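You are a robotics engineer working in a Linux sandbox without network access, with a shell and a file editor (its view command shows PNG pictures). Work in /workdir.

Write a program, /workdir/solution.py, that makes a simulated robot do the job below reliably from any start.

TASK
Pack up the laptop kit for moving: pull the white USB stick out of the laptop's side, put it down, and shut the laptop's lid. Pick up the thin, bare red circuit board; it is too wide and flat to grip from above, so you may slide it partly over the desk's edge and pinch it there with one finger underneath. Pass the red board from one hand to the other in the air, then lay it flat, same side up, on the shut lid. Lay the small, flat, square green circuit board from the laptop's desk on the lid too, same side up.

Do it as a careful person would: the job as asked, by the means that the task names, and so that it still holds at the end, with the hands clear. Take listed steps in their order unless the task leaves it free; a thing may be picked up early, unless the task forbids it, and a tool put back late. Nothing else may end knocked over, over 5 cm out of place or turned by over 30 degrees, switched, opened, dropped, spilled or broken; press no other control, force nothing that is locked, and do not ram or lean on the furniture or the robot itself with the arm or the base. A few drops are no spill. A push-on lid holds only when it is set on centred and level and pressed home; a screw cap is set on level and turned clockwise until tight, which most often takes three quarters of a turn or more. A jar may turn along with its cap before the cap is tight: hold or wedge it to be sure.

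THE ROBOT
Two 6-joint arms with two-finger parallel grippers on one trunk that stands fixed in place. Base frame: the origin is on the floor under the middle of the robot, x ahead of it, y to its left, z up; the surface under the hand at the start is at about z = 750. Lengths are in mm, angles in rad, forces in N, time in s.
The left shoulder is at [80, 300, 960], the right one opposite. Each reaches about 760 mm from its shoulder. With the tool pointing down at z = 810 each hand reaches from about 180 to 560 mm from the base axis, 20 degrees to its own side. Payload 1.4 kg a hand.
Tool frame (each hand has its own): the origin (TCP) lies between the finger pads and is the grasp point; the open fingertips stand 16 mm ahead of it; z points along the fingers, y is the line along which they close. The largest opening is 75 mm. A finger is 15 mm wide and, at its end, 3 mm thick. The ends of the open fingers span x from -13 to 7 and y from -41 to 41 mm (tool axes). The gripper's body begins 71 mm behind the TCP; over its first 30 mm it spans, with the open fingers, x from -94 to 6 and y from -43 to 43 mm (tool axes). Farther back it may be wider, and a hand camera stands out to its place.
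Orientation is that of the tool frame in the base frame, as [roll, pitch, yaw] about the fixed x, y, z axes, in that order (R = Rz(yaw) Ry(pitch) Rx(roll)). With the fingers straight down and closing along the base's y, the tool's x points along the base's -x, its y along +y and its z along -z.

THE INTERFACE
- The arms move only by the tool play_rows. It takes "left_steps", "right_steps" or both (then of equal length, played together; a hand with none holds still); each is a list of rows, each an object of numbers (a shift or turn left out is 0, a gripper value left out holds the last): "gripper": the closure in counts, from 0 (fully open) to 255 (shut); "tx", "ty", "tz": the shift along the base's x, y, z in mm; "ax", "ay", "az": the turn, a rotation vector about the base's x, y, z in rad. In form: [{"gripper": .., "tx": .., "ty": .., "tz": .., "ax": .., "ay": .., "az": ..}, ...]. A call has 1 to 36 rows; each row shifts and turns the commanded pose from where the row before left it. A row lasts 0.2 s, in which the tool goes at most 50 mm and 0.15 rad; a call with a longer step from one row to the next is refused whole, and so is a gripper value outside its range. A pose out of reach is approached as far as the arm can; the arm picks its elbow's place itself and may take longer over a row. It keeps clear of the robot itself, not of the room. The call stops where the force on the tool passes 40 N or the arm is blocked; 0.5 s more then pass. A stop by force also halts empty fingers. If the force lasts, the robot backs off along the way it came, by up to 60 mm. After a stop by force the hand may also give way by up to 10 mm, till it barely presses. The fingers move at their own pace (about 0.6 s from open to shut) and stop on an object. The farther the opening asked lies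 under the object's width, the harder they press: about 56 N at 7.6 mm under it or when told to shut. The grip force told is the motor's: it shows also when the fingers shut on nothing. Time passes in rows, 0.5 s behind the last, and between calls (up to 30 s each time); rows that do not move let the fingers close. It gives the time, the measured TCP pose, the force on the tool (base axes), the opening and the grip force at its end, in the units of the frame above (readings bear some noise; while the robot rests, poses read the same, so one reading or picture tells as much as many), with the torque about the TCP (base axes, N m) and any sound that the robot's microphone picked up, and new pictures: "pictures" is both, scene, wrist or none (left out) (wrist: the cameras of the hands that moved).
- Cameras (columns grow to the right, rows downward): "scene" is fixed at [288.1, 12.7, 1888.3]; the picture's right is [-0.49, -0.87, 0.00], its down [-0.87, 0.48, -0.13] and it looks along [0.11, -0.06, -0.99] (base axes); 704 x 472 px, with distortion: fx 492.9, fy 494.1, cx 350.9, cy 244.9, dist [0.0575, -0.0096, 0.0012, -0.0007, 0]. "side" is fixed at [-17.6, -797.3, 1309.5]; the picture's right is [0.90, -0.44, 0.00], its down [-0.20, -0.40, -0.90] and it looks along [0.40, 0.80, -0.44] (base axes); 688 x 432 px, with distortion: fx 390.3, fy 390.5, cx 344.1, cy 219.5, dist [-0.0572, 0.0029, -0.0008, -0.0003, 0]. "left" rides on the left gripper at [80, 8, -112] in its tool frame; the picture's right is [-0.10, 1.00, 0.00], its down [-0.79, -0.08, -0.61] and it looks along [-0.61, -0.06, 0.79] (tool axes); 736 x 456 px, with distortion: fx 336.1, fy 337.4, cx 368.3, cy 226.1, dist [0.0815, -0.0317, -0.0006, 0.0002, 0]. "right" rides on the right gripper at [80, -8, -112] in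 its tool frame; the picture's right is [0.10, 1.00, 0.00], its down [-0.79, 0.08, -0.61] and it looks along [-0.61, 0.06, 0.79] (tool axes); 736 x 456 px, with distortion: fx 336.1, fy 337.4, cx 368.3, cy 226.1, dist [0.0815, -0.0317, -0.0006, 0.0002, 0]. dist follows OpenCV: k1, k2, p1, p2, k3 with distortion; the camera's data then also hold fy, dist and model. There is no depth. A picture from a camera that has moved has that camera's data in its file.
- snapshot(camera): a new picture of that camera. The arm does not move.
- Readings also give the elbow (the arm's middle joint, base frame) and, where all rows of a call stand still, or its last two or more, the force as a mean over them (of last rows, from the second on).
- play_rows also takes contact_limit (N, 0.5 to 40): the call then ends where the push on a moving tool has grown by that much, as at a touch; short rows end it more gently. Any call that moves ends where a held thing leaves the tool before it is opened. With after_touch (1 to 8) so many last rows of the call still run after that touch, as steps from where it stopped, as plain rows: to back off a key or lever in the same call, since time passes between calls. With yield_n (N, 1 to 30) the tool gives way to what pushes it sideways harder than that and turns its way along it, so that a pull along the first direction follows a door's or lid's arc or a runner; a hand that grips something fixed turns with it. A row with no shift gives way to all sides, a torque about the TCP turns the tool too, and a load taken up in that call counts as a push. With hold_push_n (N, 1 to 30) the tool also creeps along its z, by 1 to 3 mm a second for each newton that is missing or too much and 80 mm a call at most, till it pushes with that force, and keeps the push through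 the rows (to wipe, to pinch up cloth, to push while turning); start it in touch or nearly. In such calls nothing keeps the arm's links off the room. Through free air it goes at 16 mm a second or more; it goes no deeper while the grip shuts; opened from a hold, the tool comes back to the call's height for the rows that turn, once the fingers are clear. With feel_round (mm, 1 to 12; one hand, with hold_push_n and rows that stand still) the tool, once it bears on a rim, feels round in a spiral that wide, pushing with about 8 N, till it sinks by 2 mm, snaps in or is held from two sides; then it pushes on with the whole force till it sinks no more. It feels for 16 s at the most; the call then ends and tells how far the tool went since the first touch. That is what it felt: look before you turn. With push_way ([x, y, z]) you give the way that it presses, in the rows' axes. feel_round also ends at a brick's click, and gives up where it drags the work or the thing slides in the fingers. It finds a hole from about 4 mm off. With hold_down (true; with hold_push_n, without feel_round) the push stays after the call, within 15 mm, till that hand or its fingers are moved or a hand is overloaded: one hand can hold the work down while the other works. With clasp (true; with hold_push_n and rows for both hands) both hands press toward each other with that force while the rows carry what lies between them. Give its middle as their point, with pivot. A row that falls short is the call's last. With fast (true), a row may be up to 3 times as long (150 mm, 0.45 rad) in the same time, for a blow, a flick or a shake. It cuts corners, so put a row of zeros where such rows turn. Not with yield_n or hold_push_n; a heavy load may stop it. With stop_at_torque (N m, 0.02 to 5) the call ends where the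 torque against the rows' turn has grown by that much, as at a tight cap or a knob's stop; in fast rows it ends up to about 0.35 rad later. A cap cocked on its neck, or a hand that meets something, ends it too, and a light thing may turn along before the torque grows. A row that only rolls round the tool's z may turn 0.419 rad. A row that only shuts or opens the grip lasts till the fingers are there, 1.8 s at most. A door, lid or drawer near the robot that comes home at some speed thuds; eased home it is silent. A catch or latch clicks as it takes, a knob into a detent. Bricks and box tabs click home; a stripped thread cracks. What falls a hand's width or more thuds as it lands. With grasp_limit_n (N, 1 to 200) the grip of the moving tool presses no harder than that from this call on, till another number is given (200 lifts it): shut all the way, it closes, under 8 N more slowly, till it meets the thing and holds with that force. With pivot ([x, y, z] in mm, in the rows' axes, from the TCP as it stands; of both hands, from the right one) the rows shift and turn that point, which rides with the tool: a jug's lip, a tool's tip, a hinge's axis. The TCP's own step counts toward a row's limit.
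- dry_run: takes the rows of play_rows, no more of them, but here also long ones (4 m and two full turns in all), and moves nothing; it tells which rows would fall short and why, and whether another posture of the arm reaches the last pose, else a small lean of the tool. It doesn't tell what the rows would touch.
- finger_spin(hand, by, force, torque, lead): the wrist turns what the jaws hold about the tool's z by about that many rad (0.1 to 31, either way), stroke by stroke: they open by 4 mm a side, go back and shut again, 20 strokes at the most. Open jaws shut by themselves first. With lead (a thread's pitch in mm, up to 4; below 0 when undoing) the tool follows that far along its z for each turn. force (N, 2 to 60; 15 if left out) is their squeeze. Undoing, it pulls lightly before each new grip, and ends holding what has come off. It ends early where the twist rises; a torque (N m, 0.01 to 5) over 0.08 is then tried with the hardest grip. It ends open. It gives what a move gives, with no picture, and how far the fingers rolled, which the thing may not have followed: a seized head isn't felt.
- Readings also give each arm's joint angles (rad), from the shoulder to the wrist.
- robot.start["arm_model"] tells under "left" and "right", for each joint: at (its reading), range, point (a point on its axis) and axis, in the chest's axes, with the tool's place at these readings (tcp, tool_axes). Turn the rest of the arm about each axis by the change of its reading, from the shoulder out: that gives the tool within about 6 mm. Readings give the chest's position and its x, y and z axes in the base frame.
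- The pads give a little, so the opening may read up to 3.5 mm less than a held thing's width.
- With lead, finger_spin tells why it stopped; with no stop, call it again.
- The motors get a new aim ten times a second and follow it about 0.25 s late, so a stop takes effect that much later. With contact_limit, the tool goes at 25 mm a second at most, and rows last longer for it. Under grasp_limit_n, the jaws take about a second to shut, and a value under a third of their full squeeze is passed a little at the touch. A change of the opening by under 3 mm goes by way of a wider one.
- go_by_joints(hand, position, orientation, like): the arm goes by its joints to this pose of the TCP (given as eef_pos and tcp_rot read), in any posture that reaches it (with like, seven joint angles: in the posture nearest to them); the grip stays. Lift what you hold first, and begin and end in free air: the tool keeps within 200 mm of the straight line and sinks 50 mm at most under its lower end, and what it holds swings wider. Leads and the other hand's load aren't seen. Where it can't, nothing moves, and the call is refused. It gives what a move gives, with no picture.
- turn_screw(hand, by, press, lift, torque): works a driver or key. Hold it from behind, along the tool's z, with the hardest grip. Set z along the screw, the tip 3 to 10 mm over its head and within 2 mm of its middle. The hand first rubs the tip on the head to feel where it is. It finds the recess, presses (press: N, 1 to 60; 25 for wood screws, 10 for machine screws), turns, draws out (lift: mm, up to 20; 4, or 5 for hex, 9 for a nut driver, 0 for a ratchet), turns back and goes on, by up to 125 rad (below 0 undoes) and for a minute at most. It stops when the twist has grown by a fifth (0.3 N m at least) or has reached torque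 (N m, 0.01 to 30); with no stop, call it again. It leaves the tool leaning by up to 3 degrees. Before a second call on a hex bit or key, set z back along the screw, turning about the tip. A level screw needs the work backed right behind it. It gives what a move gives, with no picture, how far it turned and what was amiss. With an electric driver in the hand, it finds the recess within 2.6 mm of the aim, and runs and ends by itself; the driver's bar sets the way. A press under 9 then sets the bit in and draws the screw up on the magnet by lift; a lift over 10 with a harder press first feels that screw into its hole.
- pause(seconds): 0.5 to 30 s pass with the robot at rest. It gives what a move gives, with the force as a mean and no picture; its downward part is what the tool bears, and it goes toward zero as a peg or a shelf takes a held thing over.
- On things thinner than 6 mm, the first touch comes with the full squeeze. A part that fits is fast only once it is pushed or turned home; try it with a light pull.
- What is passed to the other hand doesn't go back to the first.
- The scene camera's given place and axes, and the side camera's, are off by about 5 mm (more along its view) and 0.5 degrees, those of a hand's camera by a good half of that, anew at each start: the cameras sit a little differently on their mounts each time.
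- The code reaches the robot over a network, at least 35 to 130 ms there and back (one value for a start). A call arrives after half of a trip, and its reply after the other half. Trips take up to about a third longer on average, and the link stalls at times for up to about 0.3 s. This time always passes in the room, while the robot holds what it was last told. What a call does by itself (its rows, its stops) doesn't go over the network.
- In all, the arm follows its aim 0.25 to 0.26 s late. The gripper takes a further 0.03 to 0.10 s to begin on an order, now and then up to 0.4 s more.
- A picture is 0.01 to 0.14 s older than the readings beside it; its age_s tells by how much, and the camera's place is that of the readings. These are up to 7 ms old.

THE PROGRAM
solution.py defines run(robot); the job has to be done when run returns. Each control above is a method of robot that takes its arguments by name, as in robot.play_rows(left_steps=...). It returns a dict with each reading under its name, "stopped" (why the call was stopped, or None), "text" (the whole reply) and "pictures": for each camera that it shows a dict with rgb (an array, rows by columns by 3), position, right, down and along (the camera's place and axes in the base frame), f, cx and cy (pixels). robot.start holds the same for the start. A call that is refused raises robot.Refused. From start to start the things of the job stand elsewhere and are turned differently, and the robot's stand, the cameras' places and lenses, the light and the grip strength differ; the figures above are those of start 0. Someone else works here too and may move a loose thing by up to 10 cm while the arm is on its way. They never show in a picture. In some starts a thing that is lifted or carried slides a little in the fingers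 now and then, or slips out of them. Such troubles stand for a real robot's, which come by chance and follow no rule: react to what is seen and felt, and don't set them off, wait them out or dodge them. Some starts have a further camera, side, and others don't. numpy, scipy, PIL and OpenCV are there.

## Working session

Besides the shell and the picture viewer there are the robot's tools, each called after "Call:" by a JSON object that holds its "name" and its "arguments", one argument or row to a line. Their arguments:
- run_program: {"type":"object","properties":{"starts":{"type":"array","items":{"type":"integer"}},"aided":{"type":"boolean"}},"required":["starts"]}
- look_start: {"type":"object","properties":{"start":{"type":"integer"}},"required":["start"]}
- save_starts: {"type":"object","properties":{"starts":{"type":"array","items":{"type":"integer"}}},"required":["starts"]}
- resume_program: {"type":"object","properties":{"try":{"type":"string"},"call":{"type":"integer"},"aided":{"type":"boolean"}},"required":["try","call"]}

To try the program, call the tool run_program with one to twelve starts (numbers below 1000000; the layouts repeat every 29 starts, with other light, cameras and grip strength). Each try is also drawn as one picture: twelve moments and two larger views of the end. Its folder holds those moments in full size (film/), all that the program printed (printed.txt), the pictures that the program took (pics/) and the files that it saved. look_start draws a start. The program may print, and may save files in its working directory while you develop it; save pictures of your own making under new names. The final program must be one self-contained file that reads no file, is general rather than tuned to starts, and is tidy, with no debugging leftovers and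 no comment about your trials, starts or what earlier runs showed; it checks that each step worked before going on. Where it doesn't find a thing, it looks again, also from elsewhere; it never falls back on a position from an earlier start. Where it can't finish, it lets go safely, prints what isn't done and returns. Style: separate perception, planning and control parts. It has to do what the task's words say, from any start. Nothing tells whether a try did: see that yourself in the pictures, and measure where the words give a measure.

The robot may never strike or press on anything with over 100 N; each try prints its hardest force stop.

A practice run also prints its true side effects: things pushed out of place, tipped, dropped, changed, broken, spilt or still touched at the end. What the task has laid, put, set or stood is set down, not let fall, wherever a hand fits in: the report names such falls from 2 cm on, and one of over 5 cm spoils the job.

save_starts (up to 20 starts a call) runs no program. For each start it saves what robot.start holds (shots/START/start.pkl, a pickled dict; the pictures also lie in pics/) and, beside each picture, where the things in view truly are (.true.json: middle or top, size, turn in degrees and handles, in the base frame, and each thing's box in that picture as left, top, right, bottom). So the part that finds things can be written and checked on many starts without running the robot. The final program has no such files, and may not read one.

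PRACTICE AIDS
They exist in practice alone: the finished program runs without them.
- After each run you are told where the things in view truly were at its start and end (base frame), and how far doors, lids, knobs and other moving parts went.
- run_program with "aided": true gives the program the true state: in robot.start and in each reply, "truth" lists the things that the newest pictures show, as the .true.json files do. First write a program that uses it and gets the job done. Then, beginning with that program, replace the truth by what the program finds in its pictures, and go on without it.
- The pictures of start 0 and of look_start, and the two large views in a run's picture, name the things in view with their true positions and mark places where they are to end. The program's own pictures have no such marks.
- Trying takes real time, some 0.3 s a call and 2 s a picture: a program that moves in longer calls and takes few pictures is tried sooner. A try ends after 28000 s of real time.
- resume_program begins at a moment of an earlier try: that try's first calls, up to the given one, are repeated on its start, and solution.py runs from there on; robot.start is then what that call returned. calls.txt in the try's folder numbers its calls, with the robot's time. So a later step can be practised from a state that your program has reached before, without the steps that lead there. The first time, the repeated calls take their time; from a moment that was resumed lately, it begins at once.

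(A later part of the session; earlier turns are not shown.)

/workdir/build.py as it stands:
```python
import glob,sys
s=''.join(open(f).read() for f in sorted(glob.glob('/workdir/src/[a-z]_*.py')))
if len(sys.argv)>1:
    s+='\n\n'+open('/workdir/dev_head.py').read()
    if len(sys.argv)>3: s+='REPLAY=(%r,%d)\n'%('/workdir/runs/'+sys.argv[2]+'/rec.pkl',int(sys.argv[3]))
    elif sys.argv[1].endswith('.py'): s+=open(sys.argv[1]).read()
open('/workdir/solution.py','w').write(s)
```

Call:
{"name": "run_program", "arguments": {
  "starts": [2001,2002,2003,2004,2005,2006,2007,2008,2009,2010,2011,2012]
}}

```text
start 2001: the program ran to its end; ended at 300 s after 159 calls; force stops 0; side effects: none; picture: runs/031_start2001/film.png
truly, at the start (base frame, mm): white usb stick middle [486.0, 249.0, 761.0], turned 3.0 degrees; laptop lid middle [661.0, 48.0, 890.0], turned to 109.0 degrees (shut 0.0, open 109.0); bare circuit board middle [373.0, -271.0, 753.0], turned -64.0 degrees; laptop middle [494.0, 27.0, 761.0], turned 3.0 degrees; control board middle [359.0, -404.0, 755.0], turned 150.0 degrees; mouse receiver middle [448.0, 228.0, 761.0], turned 3.0 degrees; phone lead middle [383.0, 391.0, 758.0]; programmer lead middle [540.0, -266.0, 753.0]; laptop charging plug middle [571.0, 234.0, 761.0], turned 3.0 degrees; upload key middle [574.0, 201.0, 773.0], slid to -0.0 (shut 0.0, open 1.0); phone lead plug middle [549.0, 475.0, 843.0], turned -28.0 degrees; mouse middle [590.0, -385.0, 769.0], turned 0.0 degrees; phone charger middle [549.0, 475.0, 806.0], turned -28.0 degrees; phone lead connector middle [625.0, 298.0, 753.0], turned -59.0 degrees; mouse wheel middle [621.0, -385.0, 773.0], turned to 0.0 degrees (shut 0.0, open 360.0);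 plain power strip middle [592.0, 451.0, 764.0], turned -28.0 degrees
truly, at the end (base frame, mm): white usb stick middle [485.0, 292.0, 754.0], turned 4.0 degrees; laptop lid middle [495.0, 38.0, 779.0], turned to -0.0 degrees (shut 0.0, open 109.0); bare circuit board middle [445.0, 88.0, 785.0], turned 3.0 degrees; laptop middle [494.0, 27.0, 761.0], turned 3.0 degrees; control board middle [453.0, -65.0, 787.0], turned -177.0 degrees; phone lead middle [383.0, 391.0, 758.0]; mouse receiver middle [448.0, 228.0, 761.0], turned 3.0 degrees; programmer lead middle [540.0, -266.0, 753.0]; phone lead plug middle [549.0, 475.0, 843.0], turned -28.0 degrees; phone charger middle [549.0, 475.0, 806.0], turned -28.0 degrees; laptop charging plug middle [571.0, 234.0, 761.0], turned 3.0 degrees; mouse middle [590.0, -385.0, 769.0], turned 0.0 degrees; plain power strip middle [592.0, 451.0, 764.0], turned -28.0 degrees; mouse wheel middle [621.0, -385.0, 773.0], turned to 0.0 degrees (shut 0.0, open 360.0); phone lead connector middle [625.0, 298.0, 753.0], turned -59.0 degrees; chip programmer middle [635.0, -226.0, 756.0], turned -24.0 degrees
truly, parts that move: laptop lid turns from 0 (shut) to 109 (open) degrees: 109 at the start, -0 to 109.1 on the way, -0 at the end; upload key slides from 0 (shut) to 1 (open) mm: -0 at the start, -0 to -0 on the way, -0 at the end; mouse wheel turns from 0 (shut) to 360 (open) degrees: 0 at the start, 0 to 0 on the way, 0 at the end; laptop power key slides from 0 (shut) to 1 (open) mm: -0 at the start, -0 to -0 on the way, -0 at the end
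The laptop kit is packed.

start 2002: the program ran to its end; ended at 304 s after 160 calls; force stops 0; side effects: none; picture: runs/031_start2002/film.png
truly, at the start (base frame, mm): white usb stick middle [486.0, 249.0, 761.0], turned 3.0 degrees; laptop lid middle [661.0, 48.0, 890.0], turned to 109.0 degrees (shut 0.0, open 109.0); bare circuit board middle [373.0, -243.0, 753.0], turned 151.0 degrees; laptop middle [494.0, 27.0, 761.0], turned 3.0 degrees; control board middle [353.0, -357.0, 755.0], turned -137.0 degrees; mouse receiver middle [448.0, 228.0, 761.0], turned 3.0 degrees; phone lead middle [383.0, 391.0, 758.0]; programmer lead middle [540.0, -266.0, 753.0]; laptop charging plug middle [571.0, 234.0, 761.0], turned 3.0 degrees; upload key middle [574.0, 201.0, 773.0], slid to -0.0 (shut 0.0, open 1.0); phone lead plug middle [549.0, 475.0, 843.0], turned -28.0 degrees; mouse middle [590.0, -385.0, 769.0], turned 0.0 degrees; phone charger middle [549.0, 475.0, 806.0], turned -28.0 degrees; phone lead connector middle [625.0, 298.0, 753.0], turned -59.0 degrees; plain power strip middle [592.0, 451.0, 764.0], turned -28.0 degrees; chip programmer middle [635.0, -226.0, 756.0], turned -24.0 degrees
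truly, at the end (base frame, mm): white usb stick middle [484.0, 290.0, 754.0], turned 5.0 degrees; laptop lid middle [495.0, 38.0, 779.0], turned to -0.0 degrees (shut 0.0, open 109.0); bare circuit board middle [440.0, 89.0, 785.0], turned -177.0 degrees; laptop middle [494.0, 27.0, 761.0], turned 3.0 degrees; control board middle [454.0, -68.0, 787.0], turned -177.0 degrees; phone lead middle [383.0, 391.0, 758.0]; mouse receiver middle [448.0, 228.0, 761.0], turned 3.0 degrees; programmer lead middle [540.0, -266.0, 753.0]; phone lead plug middle [549.0, 475.0, 843.0], turned -28.0 degrees; phone charger middle [549.0, 475.0, 806.0], turned -28.0 degrees; laptop charging plug middle [571.0, 234.0, 761.0], turned 3.0 degrees; mouse middle [590.0, -385.0, 769.0], turned 0.0 degrees; plain power strip middle [592.0, 451.0, 764.0], turned -28.0 degrees; phone lead connector middle [625.0, 298.0, 753.0], turned -59.0 degrees; chip programmer middle [635.0, -226.0, 756.0], turned -24.0 degrees; laptop charging lead middle [671.0, 336.0, 770.0]
truly, parts that move: laptop lid turns from 0 (shut) to 109 (open) degrees: 109 at the start, -0 to 109.1 on the way, -0 at the end; upload key slides from 0 (shut) to 1 (open) mm: -0 at the start, -0 to -0 on the way, -0 at the end; laptop power key slides from 0 (shut) to 1 (open) mm: -0 at the start, -0 to -0 on the way, -0 at the end; mouse wheel turns from 0 (shut) to 360 (open) degrees: 0 at the start, 0 to 0 on the way, 0 at the end
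The laptop kit is packed.

start 2003: the program ran to its end; ended at 270 s after 144 calls; force stops 0; side effects: none; picture: runs/031_start2003/film.png
truly, at the start (base frame, mm): white usb stick middle [486.0, 199.0, 761.0], turned 3.0 degrees; laptop lid middle [661.0, -2.0, 890.0], turned to 109.0 degrees (shut 0.0, open 109.0); bare circuit board middle [326.0, -349.0, 753.0], turned 12.0 degrees; laptop middle [494.0, -23.0, 761.0], turned 3.0 degrees; control board middle [445.0, -436.0, 755.0], turned -12.0 degrees; phone lead middle [383.0, 341.0, 758.0]; mouse receiver middle [448.0, 178.0, 761.0], turned 3.0 degrees; programmer lead middle [540.0, -316.0, 753.0]; phone lead plug middle [549.0, 425.0, 843.0], turned -28.0 degrees; phone charger middle [549.0, 425.0, 806.0], turned -28.0 degrees; laptop charging plug middle [571.0, 184.0, 761.0], turned 3.0 degrees; plain power strip middle [592.0, 401.0, 764.0], turned -28.0 degrees; upload key middle [574.0, 151.0, 773.0], slid to -0.0 (shut 0.0, open 1.0); mouse middle [590.0, -435.0, 769.0], turned 0.0 degrees; laptop power key middle [593.0, -164.0, 773.0], slid to -0.0 (shut 0.0, open 1.0); phone lead connector middle [625.0, 248.0, 753.0], turned -59.0 degrees
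truly, at the end (base frame, mm): white usb stick middle [482.0, 237.0, 754.0], turned 5.0 degrees; laptop lid middle [495.0, -12.0, 779.0], turned to -0.0 degrees (shut 0.0, open 109.0); bare circuit board middle [442.0, 40.0, 785.0], turned 48.0 degrees; laptop middle [494.0, -23.0, 761.0], turned 3.0 degrees; control board middle [483.0, -114.0, 787.0], turned -87.0 degrees; phone lead middle [383.0, 341.0, 758.0]; mouse receiver middle [448.0, 178.0, 761.0], turned 3.0 degrees; phone lead plug middle [549.0, 425.0, 843.0], turned -28.0 degrees; phone charger middle [549.0, 425.0, 806.0], turned -28.0 degrees; programmer lead middle [540.0, -316.0, 753.0]; plain power strip middle [592.0, 401.0, 764.0], turned -28.0 degrees; laptop charging plug middle [571.0, 184.0, 761.0], turned 3.0 degrees; mouse middle [590.0, -435.0, 769.0], turned 0.0 degrees; red load wire middle [293.0, 645.0, 785.0]; phone lead connector middle [625.0, 248.0, 753.0], turned -59.0 degrees; chip programmer middle [635.0, -276.0, 756.0], turned -24.0 degrees
truly, parts that move: laptop lid turns from 0 (shut) to 109 (open) degrees: 109 at the start, -0 to 109.1 on the way, -0 at the end; upload key slides from 0 (shut) to 1 (open) mm: -0 at the start, -0 to -0 on the way, -0 at the end; laptop power key slides from 0 (shut) to 1 (open) mm: -0 at the start, -0 to -0 on the way, -0 at the end; mouse wheel turns from 0 (shut) to 360 (open) degrees: 0 at the start, 0 to 0 on the way, 0 at the end
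The laptop kit is packed.

start 2004: the program ran to its end; ended at 335 s after 185 calls; force stops 0; side effects: none; picture: runs/031_start2004/film.png
truly, at the start (base frame, mm): white usb stick middle [486.0, 299.0, 761.0], turned 3.0 degrees; laptop lid middle [661.0, 98.0, 890.0], turned to 109.0 degrees (shut 0.0, open 109.0); bare circuit board middle [354.0, -196.0, 753.0], turned -69.0 degrees; laptop middle [494.0, 77.0, 761.0], turned 3.0 degrees; control board middle [310.0, -330.0, 755.0], turned 87.0 degrees; mouse receiver middle [448.0, 278.0, 761.0], turned 3.0 degrees; phone lead middle [383.0, 441.0, 758.0]; laptop charging plug middle [571.0, 284.0, 761.0], turned 3.0 degrees; programmer lead middle [540.0, -216.0, 753.0]; upload key middle [574.0, 251.0, 773.0], slid to -0.0 (shut 0.0, open 1.0); mouse middle [590.0, -335.0, 769.0], turned 0.0 degrees; mouse wheel middle [621.0, -335.0, 773.0], turned to 0.0 degrees (shut 0.0, open 360.0); phone lead connector middle [625.0, 348.0, 753.0], turned -59.0 degrees; phone lead plug middle [549.0, 525.0, 843.0], turned -28.0 degrees; phone charger middle [549.0, 525.0, 806.0], turned -28.0 degrees; chip programmer middle [635.0, -176.0, 756.0], turned -24.0 degrees
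truly, at the end (base frame, mm): white usb stick middle [484.0, 340.0, 754.0], turned 4.0 degrees; laptop lid middle [495.0, 88.0, 779.0], turned to -0.0 degrees (shut 0.0, open 109.0); bare circuit board middle [440.0, 183.0, 785.0], turned -42.0 degrees; laptop middle [494.0, 77.0, 761.0], turned 3.0 degrees; control board middle [454.0, -18.0, 787.0], turned 138.0 degrees; phone lead middle [383.0, 441.0, 758.0]; mouse receiver middle [448.0, 278.0, 761.0], turned 3.0 degrees; programmer lead middle [540.0, -216.0, 753.0]; laptop charging plug middle [571.0, 284.0, 761.0], turned 3.0 degrees; mouse middle [590.0, -335.0, 769.0], turned 0.0 degrees; phone lead plug middle [549.0, 525.0, 843.0], turned -28.0 degrees; phone charger middle [549.0, 525.0, 806.0], turned -28.0 degrees; phone lead connector middle [625.0, 348.0, 753.0], turned -59.0 degrees; plain power strip middle [592.0, 501.0, 764.0], turned -28.0 degrees; chip programmer middle [635.0, -176.0, 756.0], turned -24.0 degrees; laptop charging lead middle [671.0, 386.0, 770.0]
truly, parts that move: laptop lid turns from 0 (shut) to 109 (open) degrees: 109 at the start, -0 to 109.1 on the way, -0 at the end; upload key slides from 0 (shut) to 1 (open) mm: -0 at the start, -0 to -0 on the way, -0 at the end; mouse wheel turns from 0 (shut) to 360 (open) degrees: 0 at the start, 0 to 0 on the way, 0 at the end; laptop power key slides from 0 (shut) to 1 (open) mm: -0 at the start, -0 to -0 on the way, -0 at the end
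Trouble: the red board is not where it should be.
The laptop kit is packed.

start 2005: the program ran to its end; ended at 310 s after 164 calls; force stops 0; side effects: none; picture: runs/031_start2005/film.png
truly, at the start (base frame, mm): white usb stick middle [486.0, 299.0, 761.0], turned 3.0 degrees; laptop lid middle [661.0, 98.0, 890.0], turned to 109.0 degrees (shut 0.0, open 109.0); bare circuit board middle [373.0, -197.0, 753.0], turned 153.0 degrees; laptop middle [494.0, 77.0, 761.0], turned 3.0 degrees; control board middle [346.0, -313.0, 755.0], turned -38.0 degrees; mouse receiver middle [448.0, 278.0, 761.0], turned 3.0 degrees; phone lead middle [383.0, 441.0, 758.0]; laptop charging plug middle [571.0, 284.0, 761.0], turned 3.0 degrees; programmer lead middle [540.0, -216.0, 753.0]; upload key middle [574.0, 251.0, 773.0], slid to -0.0 (shut 0.0, open 1.0); mouse middle [590.0, -335.0, 769.0], turned 0.0 degrees; mouse wheel middle [621.0, -335.0, 773.0], turned to 0.0 degrees (shut 0.0, open 360.0); phone lead connector middle [625.0, 348.0, 753.0], turned -59.0 degrees; phone lead plug middle [549.0, 525.0, 843.0], turned -28.0 degrees; phone charger middle [549.0, 525.0, 806.0], turned -28.0 degrees; chip programmer middle [635.0, -176.0, 756.0], turned -24.0 degrees
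truly, at the end (base frame, mm): white usb stick middle [485.0, 341.0, 754.0], turned 3.0 degrees; laptop lid middle [495.0, 88.0, 779.0], turned to -0.0 degrees (shut 0.0, open 109.0); bare circuit board middle [472.0, 141.0, 785.0], turned -132.0 degrees; laptop middle [494.0, 77.0, 761.0], turned 3.0 degrees; control board middle [455.0, -19.0, 787.0], turned -42.0 degrees; phone lead middle [383.0, 441.0, 758.0]; mouse receiver middle [448.0, 278.0, 761.0], turned 3.0 degrees; laptop charging plug middle [571.0, 284.0, 761.0], turned 3.0 degrees; programmer lead middle [540.0, -216.0, 753.0]; mouse middle [590.0, -335.0, 769.0], turned 0.0 degrees; phone lead plug middle [549.0, 525.0, 843.0], turned -28.0 degrees; phone charger middle [549.0, 525.0, 806.0], turned -28.0 degrees; phone lead connector middle [625.0, 348.0, 753.0], turned -59.0 degrees; plain power strip middle [592.0, 501.0, 764.0], turned -28.0 degrees; laptop charging lead middle [671.0, 386.0, 770.0]; chip programmer middle [635.0, -176.0, 756.0], turned -24.0 degrees
truly, parts that move: laptop lid turns from 0 (shut) to 109 (open) degrees: 109 at the start, -0 to 109.1 on the way, -0 at the end; upload key slides from 0 (shut) to 1 (open) mm: -0 at the start, -0 to -0 on the way, -0 at the end; mouse wheel turns from 0 (shut) to 360 (open) degrees: 0 at the start, 0 to 0 on the way, 0 at the end; laptop power key slides from 0 (shut) to 1 (open) mm: -0 at the start, -0 to -0 on the way, -0 at the end
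The laptop kit is packed.

start 2006: the program ran to its end; ended at 290 s after 157 calls; force stops 0; side effects: none; picture: runs/031_start2006/film.png
truly, at the start (base frame, mm): white usb stick middle [486.0, 249.0, 761.0], turned 3.0 degrees; laptop lid middle [661.0, 48.0, 890.0], turned to 109.0 degrees (shut 0.0, open 109.0); bare circuit board middle [345.0, -293.0, 753.0], turned -153.0 degrees; laptop middle [494.0, 27.0, 761.0], turned 3.0 degrees; control board middle [469.0, -358.0, 755.0], turned 176.0 degrees; mouse receiver middle [448.0, 228.0, 761.0], turned 3.0 degrees; phone lead middle [383.0, 391.0, 758.0]; programmer lead middle [540.0, -266.0, 753.0]; laptop charging plug middle [571.0, 234.0, 761.0], turned 3.0 degrees; phone lead plug middle [549.0, 475.0, 843.0], turned -28.0 degrees; upload key middle [574.0, 201.0, 773.0], slid to -0.0 (shut 0.0, open 1.0); mouse middle [590.0, -385.0, 769.0], turned 0.0 degrees; phone charger middle [549.0, 475.0, 806.0], turned -28.0 degrees; phone lead connector middle [625.0, 298.0, 753.0], turned -59.0 degrees; plain power strip middle [592.0, 451.0, 764.0], turned -28.0 degrees; chip programmer middle [635.0, -226.0, 756.0], turned -24.0 degrees
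truly, at the end (base frame, mm): white usb stick middle [486.0, 291.0, 754.0], turned 4.0 degrees; laptop lid middle [495.0, 38.0, 779.0], turned to -0.0 degrees (shut 0.0, open 109.0); bare circuit board middle [474.0, 91.0, 785.0], turned -132.0 degrees; laptop middle [494.0, 27.0, 761.0], turned 3.0 degrees; control board middle [487.0, -67.0, 787.0], turned -177.0 degrees; phone lead middle [383.0, 391.0, 758.0]; mouse receiver middle [448.0, 228.0, 761.0], turned 3.0 degrees; programmer lead middle [540.0, -266.0, 753.0]; phone lead plug middle [549.0, 475.0, 843.0], turned -28.0 degrees; phone charger middle [549.0, 475.0, 806.0], turned -28.0 degrees; laptop charging plug middle [571.0, 234.0, 761.0], turned 3.0 degrees; mouse middle [590.0, -385.0, 769.0], turned 0.0 degrees; plain power strip middle [592.0, 451.0, 764.0], turned -28.0 degrees; phone lead connector middle [625.0, 298.0, 753.0], turned -59.0 degrees; chip programmer middle [635.0, -226.0, 756.0], turned -24.0 degrees; laptop charging lead middle [671.0, 336.0, 770.0]
truly, parts that move: laptop lid turns from 0 (shut) to 109 (open) degrees: 109 at the start, -0 to 109.1 on the way, -0 at the end; upload key slides from 0 (shut) to 1 (open) mm: -0 at the start, -0 to -0 on the way, -0 at the end; laptop power key slides from 0 (shut) to 1 (open) mm: -0 at the start, -0 to -0 on the way, -0 at the end; mouse wheel turns from 0 (shut) to 360 (open) degrees: 0 at the start, 0 to 0 on the way, 0 at the end
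Trouble: the red board is not where it should be.
The laptop kit is packed.

start 2007: the program ran to its end; ended at 301 s after 148 calls; force stops 0; side effects: none; picture: runs/031_start2007/film.png
truly, at the start (base frame, mm): white usb stick middle [436.0, 249.0, 761.0], turned 3.0 degrees; laptop lid middle [611.0, 48.0, 890.0], turned to 109.0 degrees (shut 0.0, open 109.0); bare circuit board middle [269.0, -273.0, 753.0], turned -94.0 degrees; laptop middle [444.0, 27.0, 761.0], turned 3.0 degrees; control board middle [368.0, -400.0, 755.0], turned -171.0 degrees; mouse receiver middle [398.0, 228.0, 761.0], turned 3.0 degrees; programmer lead middle [490.0, -266.0, 753.0]; phone lead middle [333.0, 391.0, 758.0]; laptop charging plug middle [521.0, 234.0, 761.0], turned 3.0 degrees; upload key middle [524.0, 201.0, 773.0], slid to -0.0 (shut 0.0, open 1.0); mouse middle [540.0, -385.0, 769.0], turned 0.0 degrees; phone lead plug middle [499.0, 475.0, 843.0], turned -28.0 degrees; phone charger middle [499.0, 475.0, 806.0], turned -28.0 degrees; phone lead connector middle [575.0, 298.0, 753.0], turned -59.0 degrees; chip programmer middle [585.0, -226.0, 756.0], turned -24.0 degrees; plain power strip middle [542.0, 451.0, 764.0], turned -28.0 degrees
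truly, at the end (base frame, mm): white usb stick middle [432.0, 290.0, 754.0], turned 5.0 degrees; laptop lid middle [445.0, 38.0, 779.0], turned to -0.0 degrees (shut 0.0, open 109.0); bare circuit board middle [423.0, 92.0, 785.0], turned -177.0 degrees; laptop middle [444.0, 27.0, 761.0], turned 3.0 degrees; control board middle [404.0, -21.0, 787.0], turned -177.0 degrees; phone lead middle [333.0, 391.0, 758.0]; mouse receiver middle [398.0, 228.0, 761.0], turned 3.0 degrees; programmer lead middle [490.0, -266.0, 753.0]; phone lead plug middle [499.0, 475.0, 843.0], turned -28.0 degrees; phone charger middle [499.0, 475.0, 806.0], turned -28.0 degrees; laptop charging plug middle [521.0, 234.0, 761.0], turned 3.0 degrees; mouse middle [540.0, -385.0, 769.0], turned 0.0 degrees; mouse wheel middle [571.0, -385.0, 773.0], turned to 0.0 degrees (shut 0.0, open 360.0); plain power strip middle [542.0, 451.0, 764.0], turned -28.0 degrees; phone lead connector middle [575.0, 298.0, 753.0], turned -59.0 degrees; chip programmer middle [585.0, -226.0, 756.0], turned -24.0 degrees
truly, parts that move: laptop lid turns from 0 (shut) to 109 (open) degrees: 109 at the start, -0 to 109.1 on the way, -0 at the end; upload key slides from 0 (shut) to 1 (open) mm: -0 at the start, -0 to -0 on the way, -0 at the end; laptop power key slides from 0 (shut) to 1 (open) mm: -0 at the start, -0 to -0 on the way, -0 at the end; mouse wheel turns from 0 (shut) to 360 (open) degrees: 0 at the start, 0 to 0 on the way, 0 at the end
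The laptop kit is packed.

start 2008: the program ran to its end; ended at 316 s after 164 calls; force stops 0; side effects: none; picture: runs/031_start2008/film.png
truly, at the start (base frame, mm): white usb stick middle [486.0, 199.0, 761.0], turned 3.0 degrees; laptop lid middle [661.0, -2.0, 890.0], turned to 109.0 degrees (shut 0.0, open 109.0); bare circuit board middle [368.0, -294.0, 753.0], turned -31.0 degrees; laptop middle [494.0, -23.0, 761.0], turned 3.0 degrees; control board middle [390.0, -404.0, 755.0], turned 167.0 degrees; phone lead middle [383.0, 341.0, 758.0]; mouse receiver middle [448.0, 178.0, 761.0], turned 3.0 degrees; programmer lead middle [540.0, -316.0, 753.0]; phone lead plug middle [549.0, 425.0, 843.0], turned -28.0 degrees; phone charger middle [549.0, 425.0, 806.0], turned -28.0 degrees; laptop charging plug middle [571.0, 184.0, 761.0], turned 3.0 degrees; plain power strip middle [592.0, 401.0, 764.0], turned -28.0 degrees; mouse middle [590.0, -435.0, 769.0], turned 0.0 degrees; upload key middle [574.0, 151.0, 773.0], slid to -0.0 (shut 0.0, open 1.0); laptop power key middle [593.0, -164.0, 773.0], slid to -0.0 (shut 0.0, open 1.0); chip programmer middle [635.0, -276.0, 756.0], turned -24.0 degrees
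truly, at the end (base frame, mm): white usb stick middle [481.0, 239.0, 754.0], turned 5.0 degrees; laptop lid middle [495.0, -12.0, 779.0], turned to -0.0 degrees (shut 0.0, open 109.0); bare circuit board middle [437.0, 85.0, 785.0], turned 48.0 degrees; laptop middle [494.0, -23.0, 761.0], turned 3.0 degrees; control board middle [449.0, -72.0, 787.0], turned -177.0 degrees; phone lead middle [383.0, 341.0, 758.0]; mouse receiver middle [448.0, 178.0, 761.0], turned 3.0 degrees; phone lead plug middle [549.0, 425.0, 843.0], turned -28.0 degrees; phone charger middle [549.0, 425.0, 806.0], turned -28.0 degrees; programmer lead middle [540.0, -316.0, 753.0]; plain power strip middle [592.0, 401.0, 764.0], turned -28.0 degrees; laptop charging plug middle [571.0, 184.0, 761.0], turned 3.0 degrees; mouse middle [590.0, -435.0, 769.0], turned 0.0 degrees; current sensor middle [255.0, 611.0, 754.0], turned 25.0 degrees; red load wire middle [293.0, 645.0, 785.0]; phone lead connector middle [625.0, 248.0, 753.0], turned -59.0 degrees
truly, parts that move: laptop lid turns from 0 (shut) to 109 (open) degrees: 109 at the start, -0 to 109.1 on the way, -0 at the end; upload key slides from 0 (shut) to 1 (open) mm: -0 at the start, -0 to -0 on the way, -0 at the end; laptop power key slides from 0 (shut) to 1 (open) mm: -0 at the start, -0 to -0 on the way, -0 at the end
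The laptop kit is packed.

start 2009: the program ran to its end; ended at 307 s after 166 calls; force stops 0; side effects: none; picture: runs/031_start2009/film.png
truly, at the start (base frame, mm): white usb stick middle [486.0, 299.0, 761.0], turned 3.0 degrees; laptop lid middle [661.0, 98.0, 890.0], turned to 109.0 degrees (shut 0.0, open 109.0); bare circuit board middle [416.0, -218.0, 753.0], turned 178.0 degrees; laptop middle [494.0, 77.0, 761.0], turned 3.0 degrees; control board middle [326.0, -320.0, 755.0], turned -50.0 degrees; mouse receiver middle [448.0, 278.0, 761.0], turned 3.0 degrees; phone lead middle [383.0, 441.0, 758.0]; programmer lead middle [540.0, -216.0, 753.0]; laptop charging plug middle [571.0, 284.0, 761.0], turned 3.0 degrees; upload key middle [574.0, 251.0, 773.0], slid to -0.0 (shut 0.0, open 1.0); mouse middle [590.0, -335.0, 769.0], turned 0.0 degrees; mouse wheel middle [621.0, -335.0, 773.0], turned to 0.0 degrees (shut 0.0, open 360.0); phone lead connector middle [625.0, 348.0, 753.0], turned -59.0 degrees; phone lead plug middle [549.0, 525.0, 843.0], turned -28.0 degrees; phone charger middle [549.0, 525.0, 806.0], turned -28.0 degrees; chip programmer middle [635.0, -176.0, 756.0], turned -24.0 degrees
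truly, at the end (base frame, mm): white usb stick middle [485.0, 342.0, 754.0], turned 4.0 degrees; laptop lid middle [495.0, 88.0, 779.0], turned to -0.0 degrees (shut 0.0, open 109.0); bare circuit board middle [438.0, 184.0, 785.0], turned -177.0 degrees; laptop middle [494.0, 77.0, 761.0], turned 3.0 degrees; control board middle [451.0, -17.0, 787.0], turned 138.0 degrees; phone lead middle [383.0, 441.0, 758.0]; mouse receiver middle [448.0, 278.0, 761.0], turned 3.0 degrees; laptop charging plug middle [571.0, 284.0, 761.0], turned 3.0 degrees; programmer lead middle [540.0, -216.0, 753.0]; mouse middle [590.0, -335.0, 769.0], turned 0.0 degrees; phone lead plug middle [549.0, 525.0, 843.0], turned -28.0 degrees; phone charger middle [549.0, 525.0, 806.0], turned -28.0 degrees; phone lead connector middle [625.0, 348.0, 753.0], turned -59.0 degrees; plain power strip middle [592.0, 501.0, 764.0], turned -28.0 degrees; laptop charging lead middle [671.0, 386.0, 770.0]; chip programmer middle [635.0, -176.0, 756.0], turned -24.0 degrees
truly, parts that move: laptop lid turns from 0 (shut) to 109 (open) degrees: 109 at the start, -0 to 109.1 on the way, -0 at the end; upload key slides from 0 (shut) to 1 (open) mm: -0 at the start, -0 to -0 on the way, -0 at the end; mouse wheel turns from 0 (shut) to 360 (open) degrees: 0 at the start, 0 to 0 on the way, 0 at the end; laptop power key slides from 0 (shut) to 1 (open) mm: -0 at the start, -0 to -0 on the way, -0 at the end
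The laptop kit is packed.

start 2010: the program ran to its end; ended at 304 s after 161 calls; force stops 0; side effects: none; picture: runs/031_start2010/film.png
truly, at the start (base frame, mm): white usb stick middle [486.0, 299.0, 761.0], turned 3.0 degrees; laptop lid middle [661.0, 98.0, 890.0], turned to 109.0 degrees (shut 0.0, open 109.0); bare circuit board middle [360.0, -203.0, 753.0], turned 17.0 degrees; laptop middle [494.0, 77.0, 761.0], turned 3.0 degrees; control board middle [349.0, -310.0, 755.0], turned -54.0 degrees; mouse receiver middle [448.0, 278.0, 761.0], turned 3.0 degrees; phone lead middle [383.0, 441.0, 758.0]; programmer lead middle [540.0, -216.0, 753.0]; laptop charging plug middle [571.0, 284.0, 761.0], turned 3.0 degrees; upload key middle [574.0, 251.0, 773.0], slid to -0.0 (shut 0.0, open 1.0); mouse middle [590.0, -335.0, 769.0], turned 0.0 degrees; mouse wheel middle [621.0, -335.0, 773.0], turned to 0.0 degrees (shut 0.0, open 360.0); phone lead connector middle [625.0, 348.0, 753.0], turned -59.0 degrees; phone lead plug middle [549.0, 525.0, 843.0], turned -28.0 degrees; phone charger middle [549.0, 525.0, 806.0], turned -28.0 degrees; chip programmer middle [635.0, -176.0, 756.0], turned -24.0 degrees
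truly, at the end (base frame, mm): white usb stick middle [483.0, 341.0, 754.0], turned 4.0 degrees; laptop lid middle [495.0, 88.0, 779.0], turned to -0.0 degrees (shut 0.0, open 109.0); bare circuit board middle [473.0, 141.0, 785.0], turned 3.0 degrees; laptop middle [494.0, 77.0, 761.0], turned 3.0 degrees; control board middle [454.0, -17.0, 787.0], turned -42.0 degrees; mouse receiver middle [448.0, 278.0, 761.0], turned 3.0 degrees; phone lead middle [383.0, 441.0, 758.0]; programmer lead middle [540.0, -216.0, 753.0]; laptop charging plug middle [571.0, 284.0, 761.0], turned 3.0 degrees; upload key middle [574.0, 251.0, 773.0], slid to -0.0 (shut 0.0, open 1.0); mouse middle [590.0, -335.0, 769.0], turned 0.0 degrees; phone lead plug middle [549.0, 525.0, 843.0], turned -28.0 degrees; phone charger middle [549.0, 525.0, 806.0], turned -28.0 degrees; mouse wheel middle [621.0, -335.0, 773.0], turned to 0.0 degrees (shut 0.0, open 360.0); phone lead connector middle [625.0, 348.0, 753.0], turned -59.0 degrees; plain power strip middle [592.0, 501.0, 764.0], turned -28.0 degrees
truly, parts that move: laptop lid turns from 0 (shut) to 109 (open) degrees: 109 at the start, -0 to 109.1 on the way, -0 at the end; upload key slides from 0 (shut) to 1 (open) mm: -0 at the start, -0 to -0 on the way, -0 at the end; mouse wheel turns from 0 (shut) to 360 (open) degrees: 0 at the start, 0 to 0 on the way, 0 at the end; laptop power key slides from 0 (shut) to 1 (open) mm: -0 at the start, -0 to -0 on the way, -0 at the end
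The laptop kit is packed.

start 2011: the program ran to its end; ended at 396 s after 224 calls; force stops 0; side effects: none; picture: runs/031_start2011/film.png
truly, at the start (base frame, mm): white usb stick middle [436.0, 199.0, 761.0], turned 3.0 degrees; laptop lid middle [611.0, -2.0, 890.0], turned to 109.0 degrees (shut 0.0, open 109.0); bare circuit board middle [347.0, -344.0, 753.0], turned -5.0 degrees; laptop middle [444.0, -23.0, 761.0], turned 3.0 degrees; control board middle [364.0, -447.0, 755.0], turned -87.0 degrees; phone lead middle [333.0, 341.0, 758.0]; programmer lead middle [490.0, -316.0, 753.0]; phone lead plug middle [499.0, 425.0, 843.0], turned -28.0 degrees; mouse receiver middle [398.0, 178.0, 761.0], turned 3.0 degrees; phone charger middle [499.0, 425.0, 806.0], turned -28.0 degrees; laptop charging plug middle [521.0, 184.0, 761.0], turned 3.0 degrees; plain power strip middle [542.0, 401.0, 764.0], turned -28.0 degrees; upload key middle [524.0, 151.0, 773.0], slid to -0.0 (shut 0.0, open 1.0); phone lead connector middle [575.0, 248.0, 753.0], turned -59.0 degrees; mouse middle [540.0, -435.0, 769.0], turned 0.0 degrees; laptop power key middle [543.0, -164.0, 773.0], slid to -0.0 (shut 0.0, open 1.0)
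truly, at the end (base frame, mm): white usb stick middle [432.0, 241.0, 754.0], turned 4.0 degrees; laptop lid middle [445.0, -12.0, 779.0], turned to -0.0 degrees (shut 0.0, open 109.0); bare circuit board middle [389.0, 85.0, 785.0], turned 3.0 degrees; laptop middle [444.0, -23.0, 761.0], turned 3.0 degrees; control board middle [431.0, -70.0, 787.0], turned 3.0 degrees; phone lead middle [333.0, 341.0, 758.0]; programmer lead middle [490.0, -316.0, 753.0]; mouse receiver middle [398.0, 178.0, 761.0], turned 3.0 degrees; phone charger middle [499.0, 425.0, 806.0], turned -28.0 degrees; plain power strip middle [542.0, 401.0, 764.0], turned -28.0 degrees; mouse middle [540.0, -435.0, 769.0], turned 0.0 degrees; laptop charging plug middle [521.0, 184.0, 761.0], turned 3.0 degrees; chip programmer middle [585.0, -276.0, 756.0], turned -24.0 degrees; phone lead connector middle [575.0, 248.0, 753.0], turned -59.0 degrees; laptop mains plug middle [619.0, 364.0, 803.0], turned -28.0 degrees; laptop charging lead middle [621.0, 286.0, 770.0]
truly, parts that move: laptop lid turns from 0 (shut) to 109 (open) degrees: 109 at the start, -0 to 109.1 on the way, -0 at the end; upload key slides from 0 (shut) to 1 (open) mm: -0 at the start, -0 to -0 on the way, -0 at the end; laptop power key slides from 0 (shut) to 1 (open) mm: -0 at the start, -0 to -0 on the way, -0 at the end; mouse wheel turns from 0 (shut) to 360 (open) degrees: 0 at the start, 0 to 0 on the way, 0 at the end
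Trouble: the green board has moved.
Trouble: the right hand was stopped: stopped in row 32 (right hand): the held thing left the tool; the commanded pose is now the measured one.
The laptop kit is packed.

start 2012: the program ran to its end; ended at 300 s after 151 calls; force stops 0; side effects: none; picture: runs/031_start2012/film.png
truly, at the start (base frame, mm): white usb stick middle [486.0, 199.0, 761.0], turned 3.0 degrees; laptop lid middle [661.0, -2.0, 890.0], turned to 109.0 degrees (shut 0.0, open 109.0); bare circuit board middle [309.0, -332.0, 753.0], turned 113.0 degrees; laptop middle [494.0, -23.0, 761.0], turned 3.0 degrees; control board middle [409.0, -365.0, 755.0], turned -81.0 degrees; phone lead middle [383.0, 341.0, 758.0]; mouse receiver middle [448.0, 178.0, 761.0], turned 3.0 degrees; programmer lead middle [540.0, -316.0, 753.0]; phone lead plug middle [549.0, 425.0, 843.0], turned -28.0 degrees; phone charger middle [549.0, 425.0, 806.0], turned -28.0 degrees; laptop charging plug middle [571.0, 184.0, 761.0], turned 3.0 degrees; plain power strip middle [592.0, 401.0, 764.0], turned -28.0 degrees; upload key middle [574.0, 151.0, 773.0], slid to -0.0 (shut 0.0, open 1.0); mouse middle [590.0, -435.0, 769.0], turned 0.0 degrees; laptop power key middle [593.0, -164.0, 773.0], slid to -0.0 (shut 0.0, open 1.0); chip programmer middle [635.0, -276.0, 756.0], turned -24.0 degrees
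truly, at the end (base frame, mm): white usb stick middle [483.0, 240.0, 754.0], turned 4.0 degrees; laptop lid middle [495.0, -12.0, 779.0], turned to -0.0 degrees (shut 0.0, open 109.0); bare circuit board middle [441.0, 84.0, 785.0], turned -132.0 degrees; laptop middle [494.0, -23.0, 761.0], turned 3.0 degrees; control board middle [450.0, -73.0, 787.0], turned 3.0 degrees; phone lead middle [383.0, 341.0, 758.0]; mouse receiver middle [448.0, 178.0, 761.0], turned 3.0 degrees; phone lead plug middle [549.0, 425.0, 843.0], turned -28.0 degrees; phone charger middle [549.0, 425.0, 806.0], turned -28.0 degrees; programmer lead middle [540.0, -316.0, 753.0]; plain power strip middle [592.0, 401.0, 764.0], turned -28.0 degrees; laptop charging plug middle [571.0, 184.0, 761.0], turned 3.0 degrees; mouse middle [590.0, -435.0, 769.0], turned 0.0 degrees; current sensor middle [255.0, 611.0, 754.0], turned 25.0 degrees; upload key middle [574.0, 151.0, 773.0], slid to -0.0 (shut 0.0, open 1.0); red load wire middle [293.0, 645.0, 785.0]
truly, parts that move: laptop lid turns from 0 (shut) to 109 (open) degrees: 109 at the start, -0 to 109.1 on the way, -0 at the end; upload key slides from 0 (shut) to 1 (open) mm: -0 at the start, -0 to -0 on the way, -0 at the end; laptop power key slides from 0 (shut) to 1 (open) mm: -0 at the start, -0 to -0 on the way, -0 at the end; mouse wheel turns from 0 (shut) to 360 (open) degrees: 0 at the start, 0 to 0 on the way, 0 at the end
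The laptop kit is packed.
```

```bash
cd /workdir && ls runs/031_start2011 runs/031_start2011/pics | head -120 | tr '\n' ' '; echo; cat runs/031_start2011/printed.txt; grep -n "left the tool" runs/031_start2011/calls.txt | cut -c1-400; sed -n '1,3p' runs/031_start2011/calls.txt | cut -c1-300
```

```text
runs/031_start2011: calls.txt film film.png pics printed.txt solution.py  runs/031_start2011/pics: 000_left.json 000_left.png 000_right.json 000_right.png 000_scene.json 000_scene.png 000_side.json 000_side.png 001_scene.json 001_scene.png 005_left.json 005_left.png 008_left.json 008_left.png 011_left.json 011_left.png 013_left.json 013_left.png 016_left.json 016_left.png 019_left.json 019_left.png 022_left.json 022_left.png 028_right.json 028_right.png 031_right.json 031_right.png 033_right.json 033_right.png 036_right.json 036_right.png 039_right.json 039_right.png 042_right.json 042_right.png 045_right.json 045_right.png 050_left.json 050_left.png 071_left.json 071_left.png 084_scene.json 084_scene.png 087_right.json 087_right.png 089_right.json 089_right.png 092_right.json 092_right.png 095_right.json 095_right.png 102_right.json 102_right.png 105_right.json 105_right.png 107_right.json 107_right.png 109_right.json 109_right.png 112_right.json 112_right.png 114_right.json 114_right.png 118_right.json 118_right.png 139_right.json 139_right.png 141_right.json 141_right.png 143_right.json 143_right.png 146_right.json 146_right.png 149_right.json 149_right.png 151_right.json 151_right.png 153_right.json 153_right.png 155_right.json 155_right.png 158_right.json 158_right.png 161_right.json 161_right.png 179_right.json 179_right.png 182_right.json 182_right.png 200_right.json 200_right.png 213_left.json 213_left.png 234_left.json 234_left.png 238_right.json 238_right.png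 241_right.json 241_right.png 243_right.json 243_right.png 246_right.json 246_right.png 259_right.json 259_right.png 261_scene.json 261_scene.png 262_scene.json 262_scene.png 
Trouble: the green board has moved.
Trouble: the right hand was stopped: stopped in row 32 (right hand): the held thing left the tool; the commanded pose is now the measured one.
The laptop kit is packed.
1 0.1 s snapshot
2 1.0 s play_rows
3 1.8 s go_by_joints
```

View /workdir/runs/031_start2011/film.png

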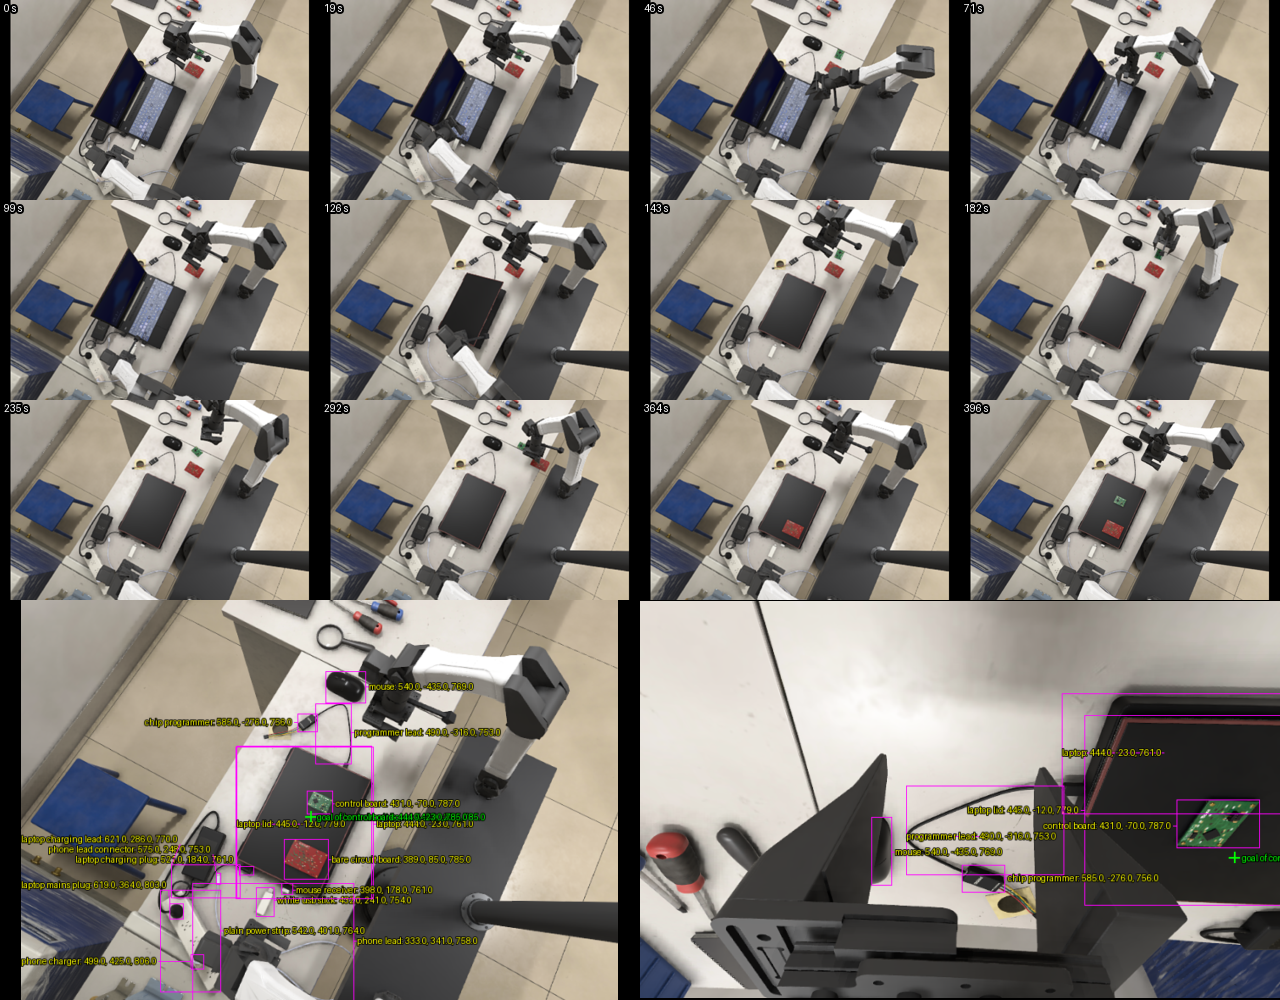

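```bash
cd /workdir && python3 build.py dev
```

```text
(no output)
```

Call:
{"name": "run_program", "arguments": {
  "starts": [2011],
  "aided": true
}}

```text
start 2011: the program ran to its end; ended at 334 s after 174 calls; force stops 0; side effects: none; picture: runs/032_start2011/film.png
truly, at the start (base frame, mm): white usb stick middle [436.0, 199.0, 761.0], turned 3.0 degrees; laptop lid middle [611.0, -2.0, 890.0], turned to 109.0 degrees (shut 0.0, open 109.0); bare circuit board middle [347.0, -344.0, 753.0], turned -5.0 degrees; laptop middle [444.0, -23.0, 761.0], turned 3.0 degrees; control board middle [364.0, -447.0, 755.0], turned -87.0 degrees; phone lead middle [333.0, 341.0, 758.0]; programmer lead middle [490.0, -316.0, 753.0]; phone lead plug middle [499.0, 425.0, 843.0], turned -28.0 degrees; mouse receiver middle [398.0, 178.0, 761.0], turned 3.0 degrees; phone charger middle [499.0, 425.0, 806.0], turned -28.0 degrees; laptop charging plug middle [521.0, 184.0, 761.0], turned 3.0 degrees; plain power strip middle [542.0, 401.0, 764.0], turned -28.0 degrees; upload key middle [524.0, 151.0, 773.0], slid to -0.0 (shut 0.0, open 1.0); phone lead connector middle [575.0, 248.0, 753.0], turned -59.0 degrees; mouse middle [540.0, -435.0, 769.0], turned 0.0 degrees; laptop power key middle [543.0, -164.0, 773.0], slid to -0.0 (shut 0.0, open 1.0)
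truly, at the end (base frame, mm): white usb stick middle [433.0, 241.0, 754.0], turned 4.0 degrees; laptop lid middle [445.0, -12.0, 779.0], turned to -0.0 degrees (shut 0.0, open 109.0); bare circuit board middle [390.0, 85.0, 785.0], turned 4.0 degrees; laptop middle [444.0, -23.0, 761.0], turned 3.0 degrees; control board middle [430.0, -69.0, 787.0], turned 3.0 degrees; phone lead middle [333.0, 341.0, 758.0]; phone charger middle [499.0, 425.0, 806.0], turned -28.0 degrees; mouse receiver middle [398.0, 178.0, 761.0], turned 3.0 degrees; programmer lead middle [490.0, -315.0, 753.0]; plain power strip middle [542.0, 401.0, 764.0], turned -28.0 degrees; mouse middle [540.0, -435.0, 769.0], turned 0.0 degrees; laptop charging plug middle [521.0, 185.0, 761.0], turned 3.0 degrees; phone lead connector middle [575.0, 248.0, 753.0], turned -59.0 degrees; chip programmer middle [585.0, -276.0, 756.0], turned -24.0 degrees; laptop mains plug middle [619.0, 364.0, 803.0], turned -28.0 degrees; laptop charging lead middle [621.0, 286.0, 770.0]
truly, parts that move: laptop lid turns from 0 (shut) to 109 (open) degrees: 109 at the start, -0 to 109.1 on the way, -0 at the end; upload key slides from 0 (shut) to 1 (open) mm: -0 at the start, -0 to -0 on the way, -0 at the end; laptop power key slides from 0 (shut) to 1 (open) mm: -0 at the start, -0 to -0 on the way, -0 at the end; mouse wheel turns from 0 (shut) to 360 (open) degrees: 0 at the start, 0 to 0 on the way, 0 at the end
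Trouble: the green board is not where it should be.
The laptop kit is packed.
```

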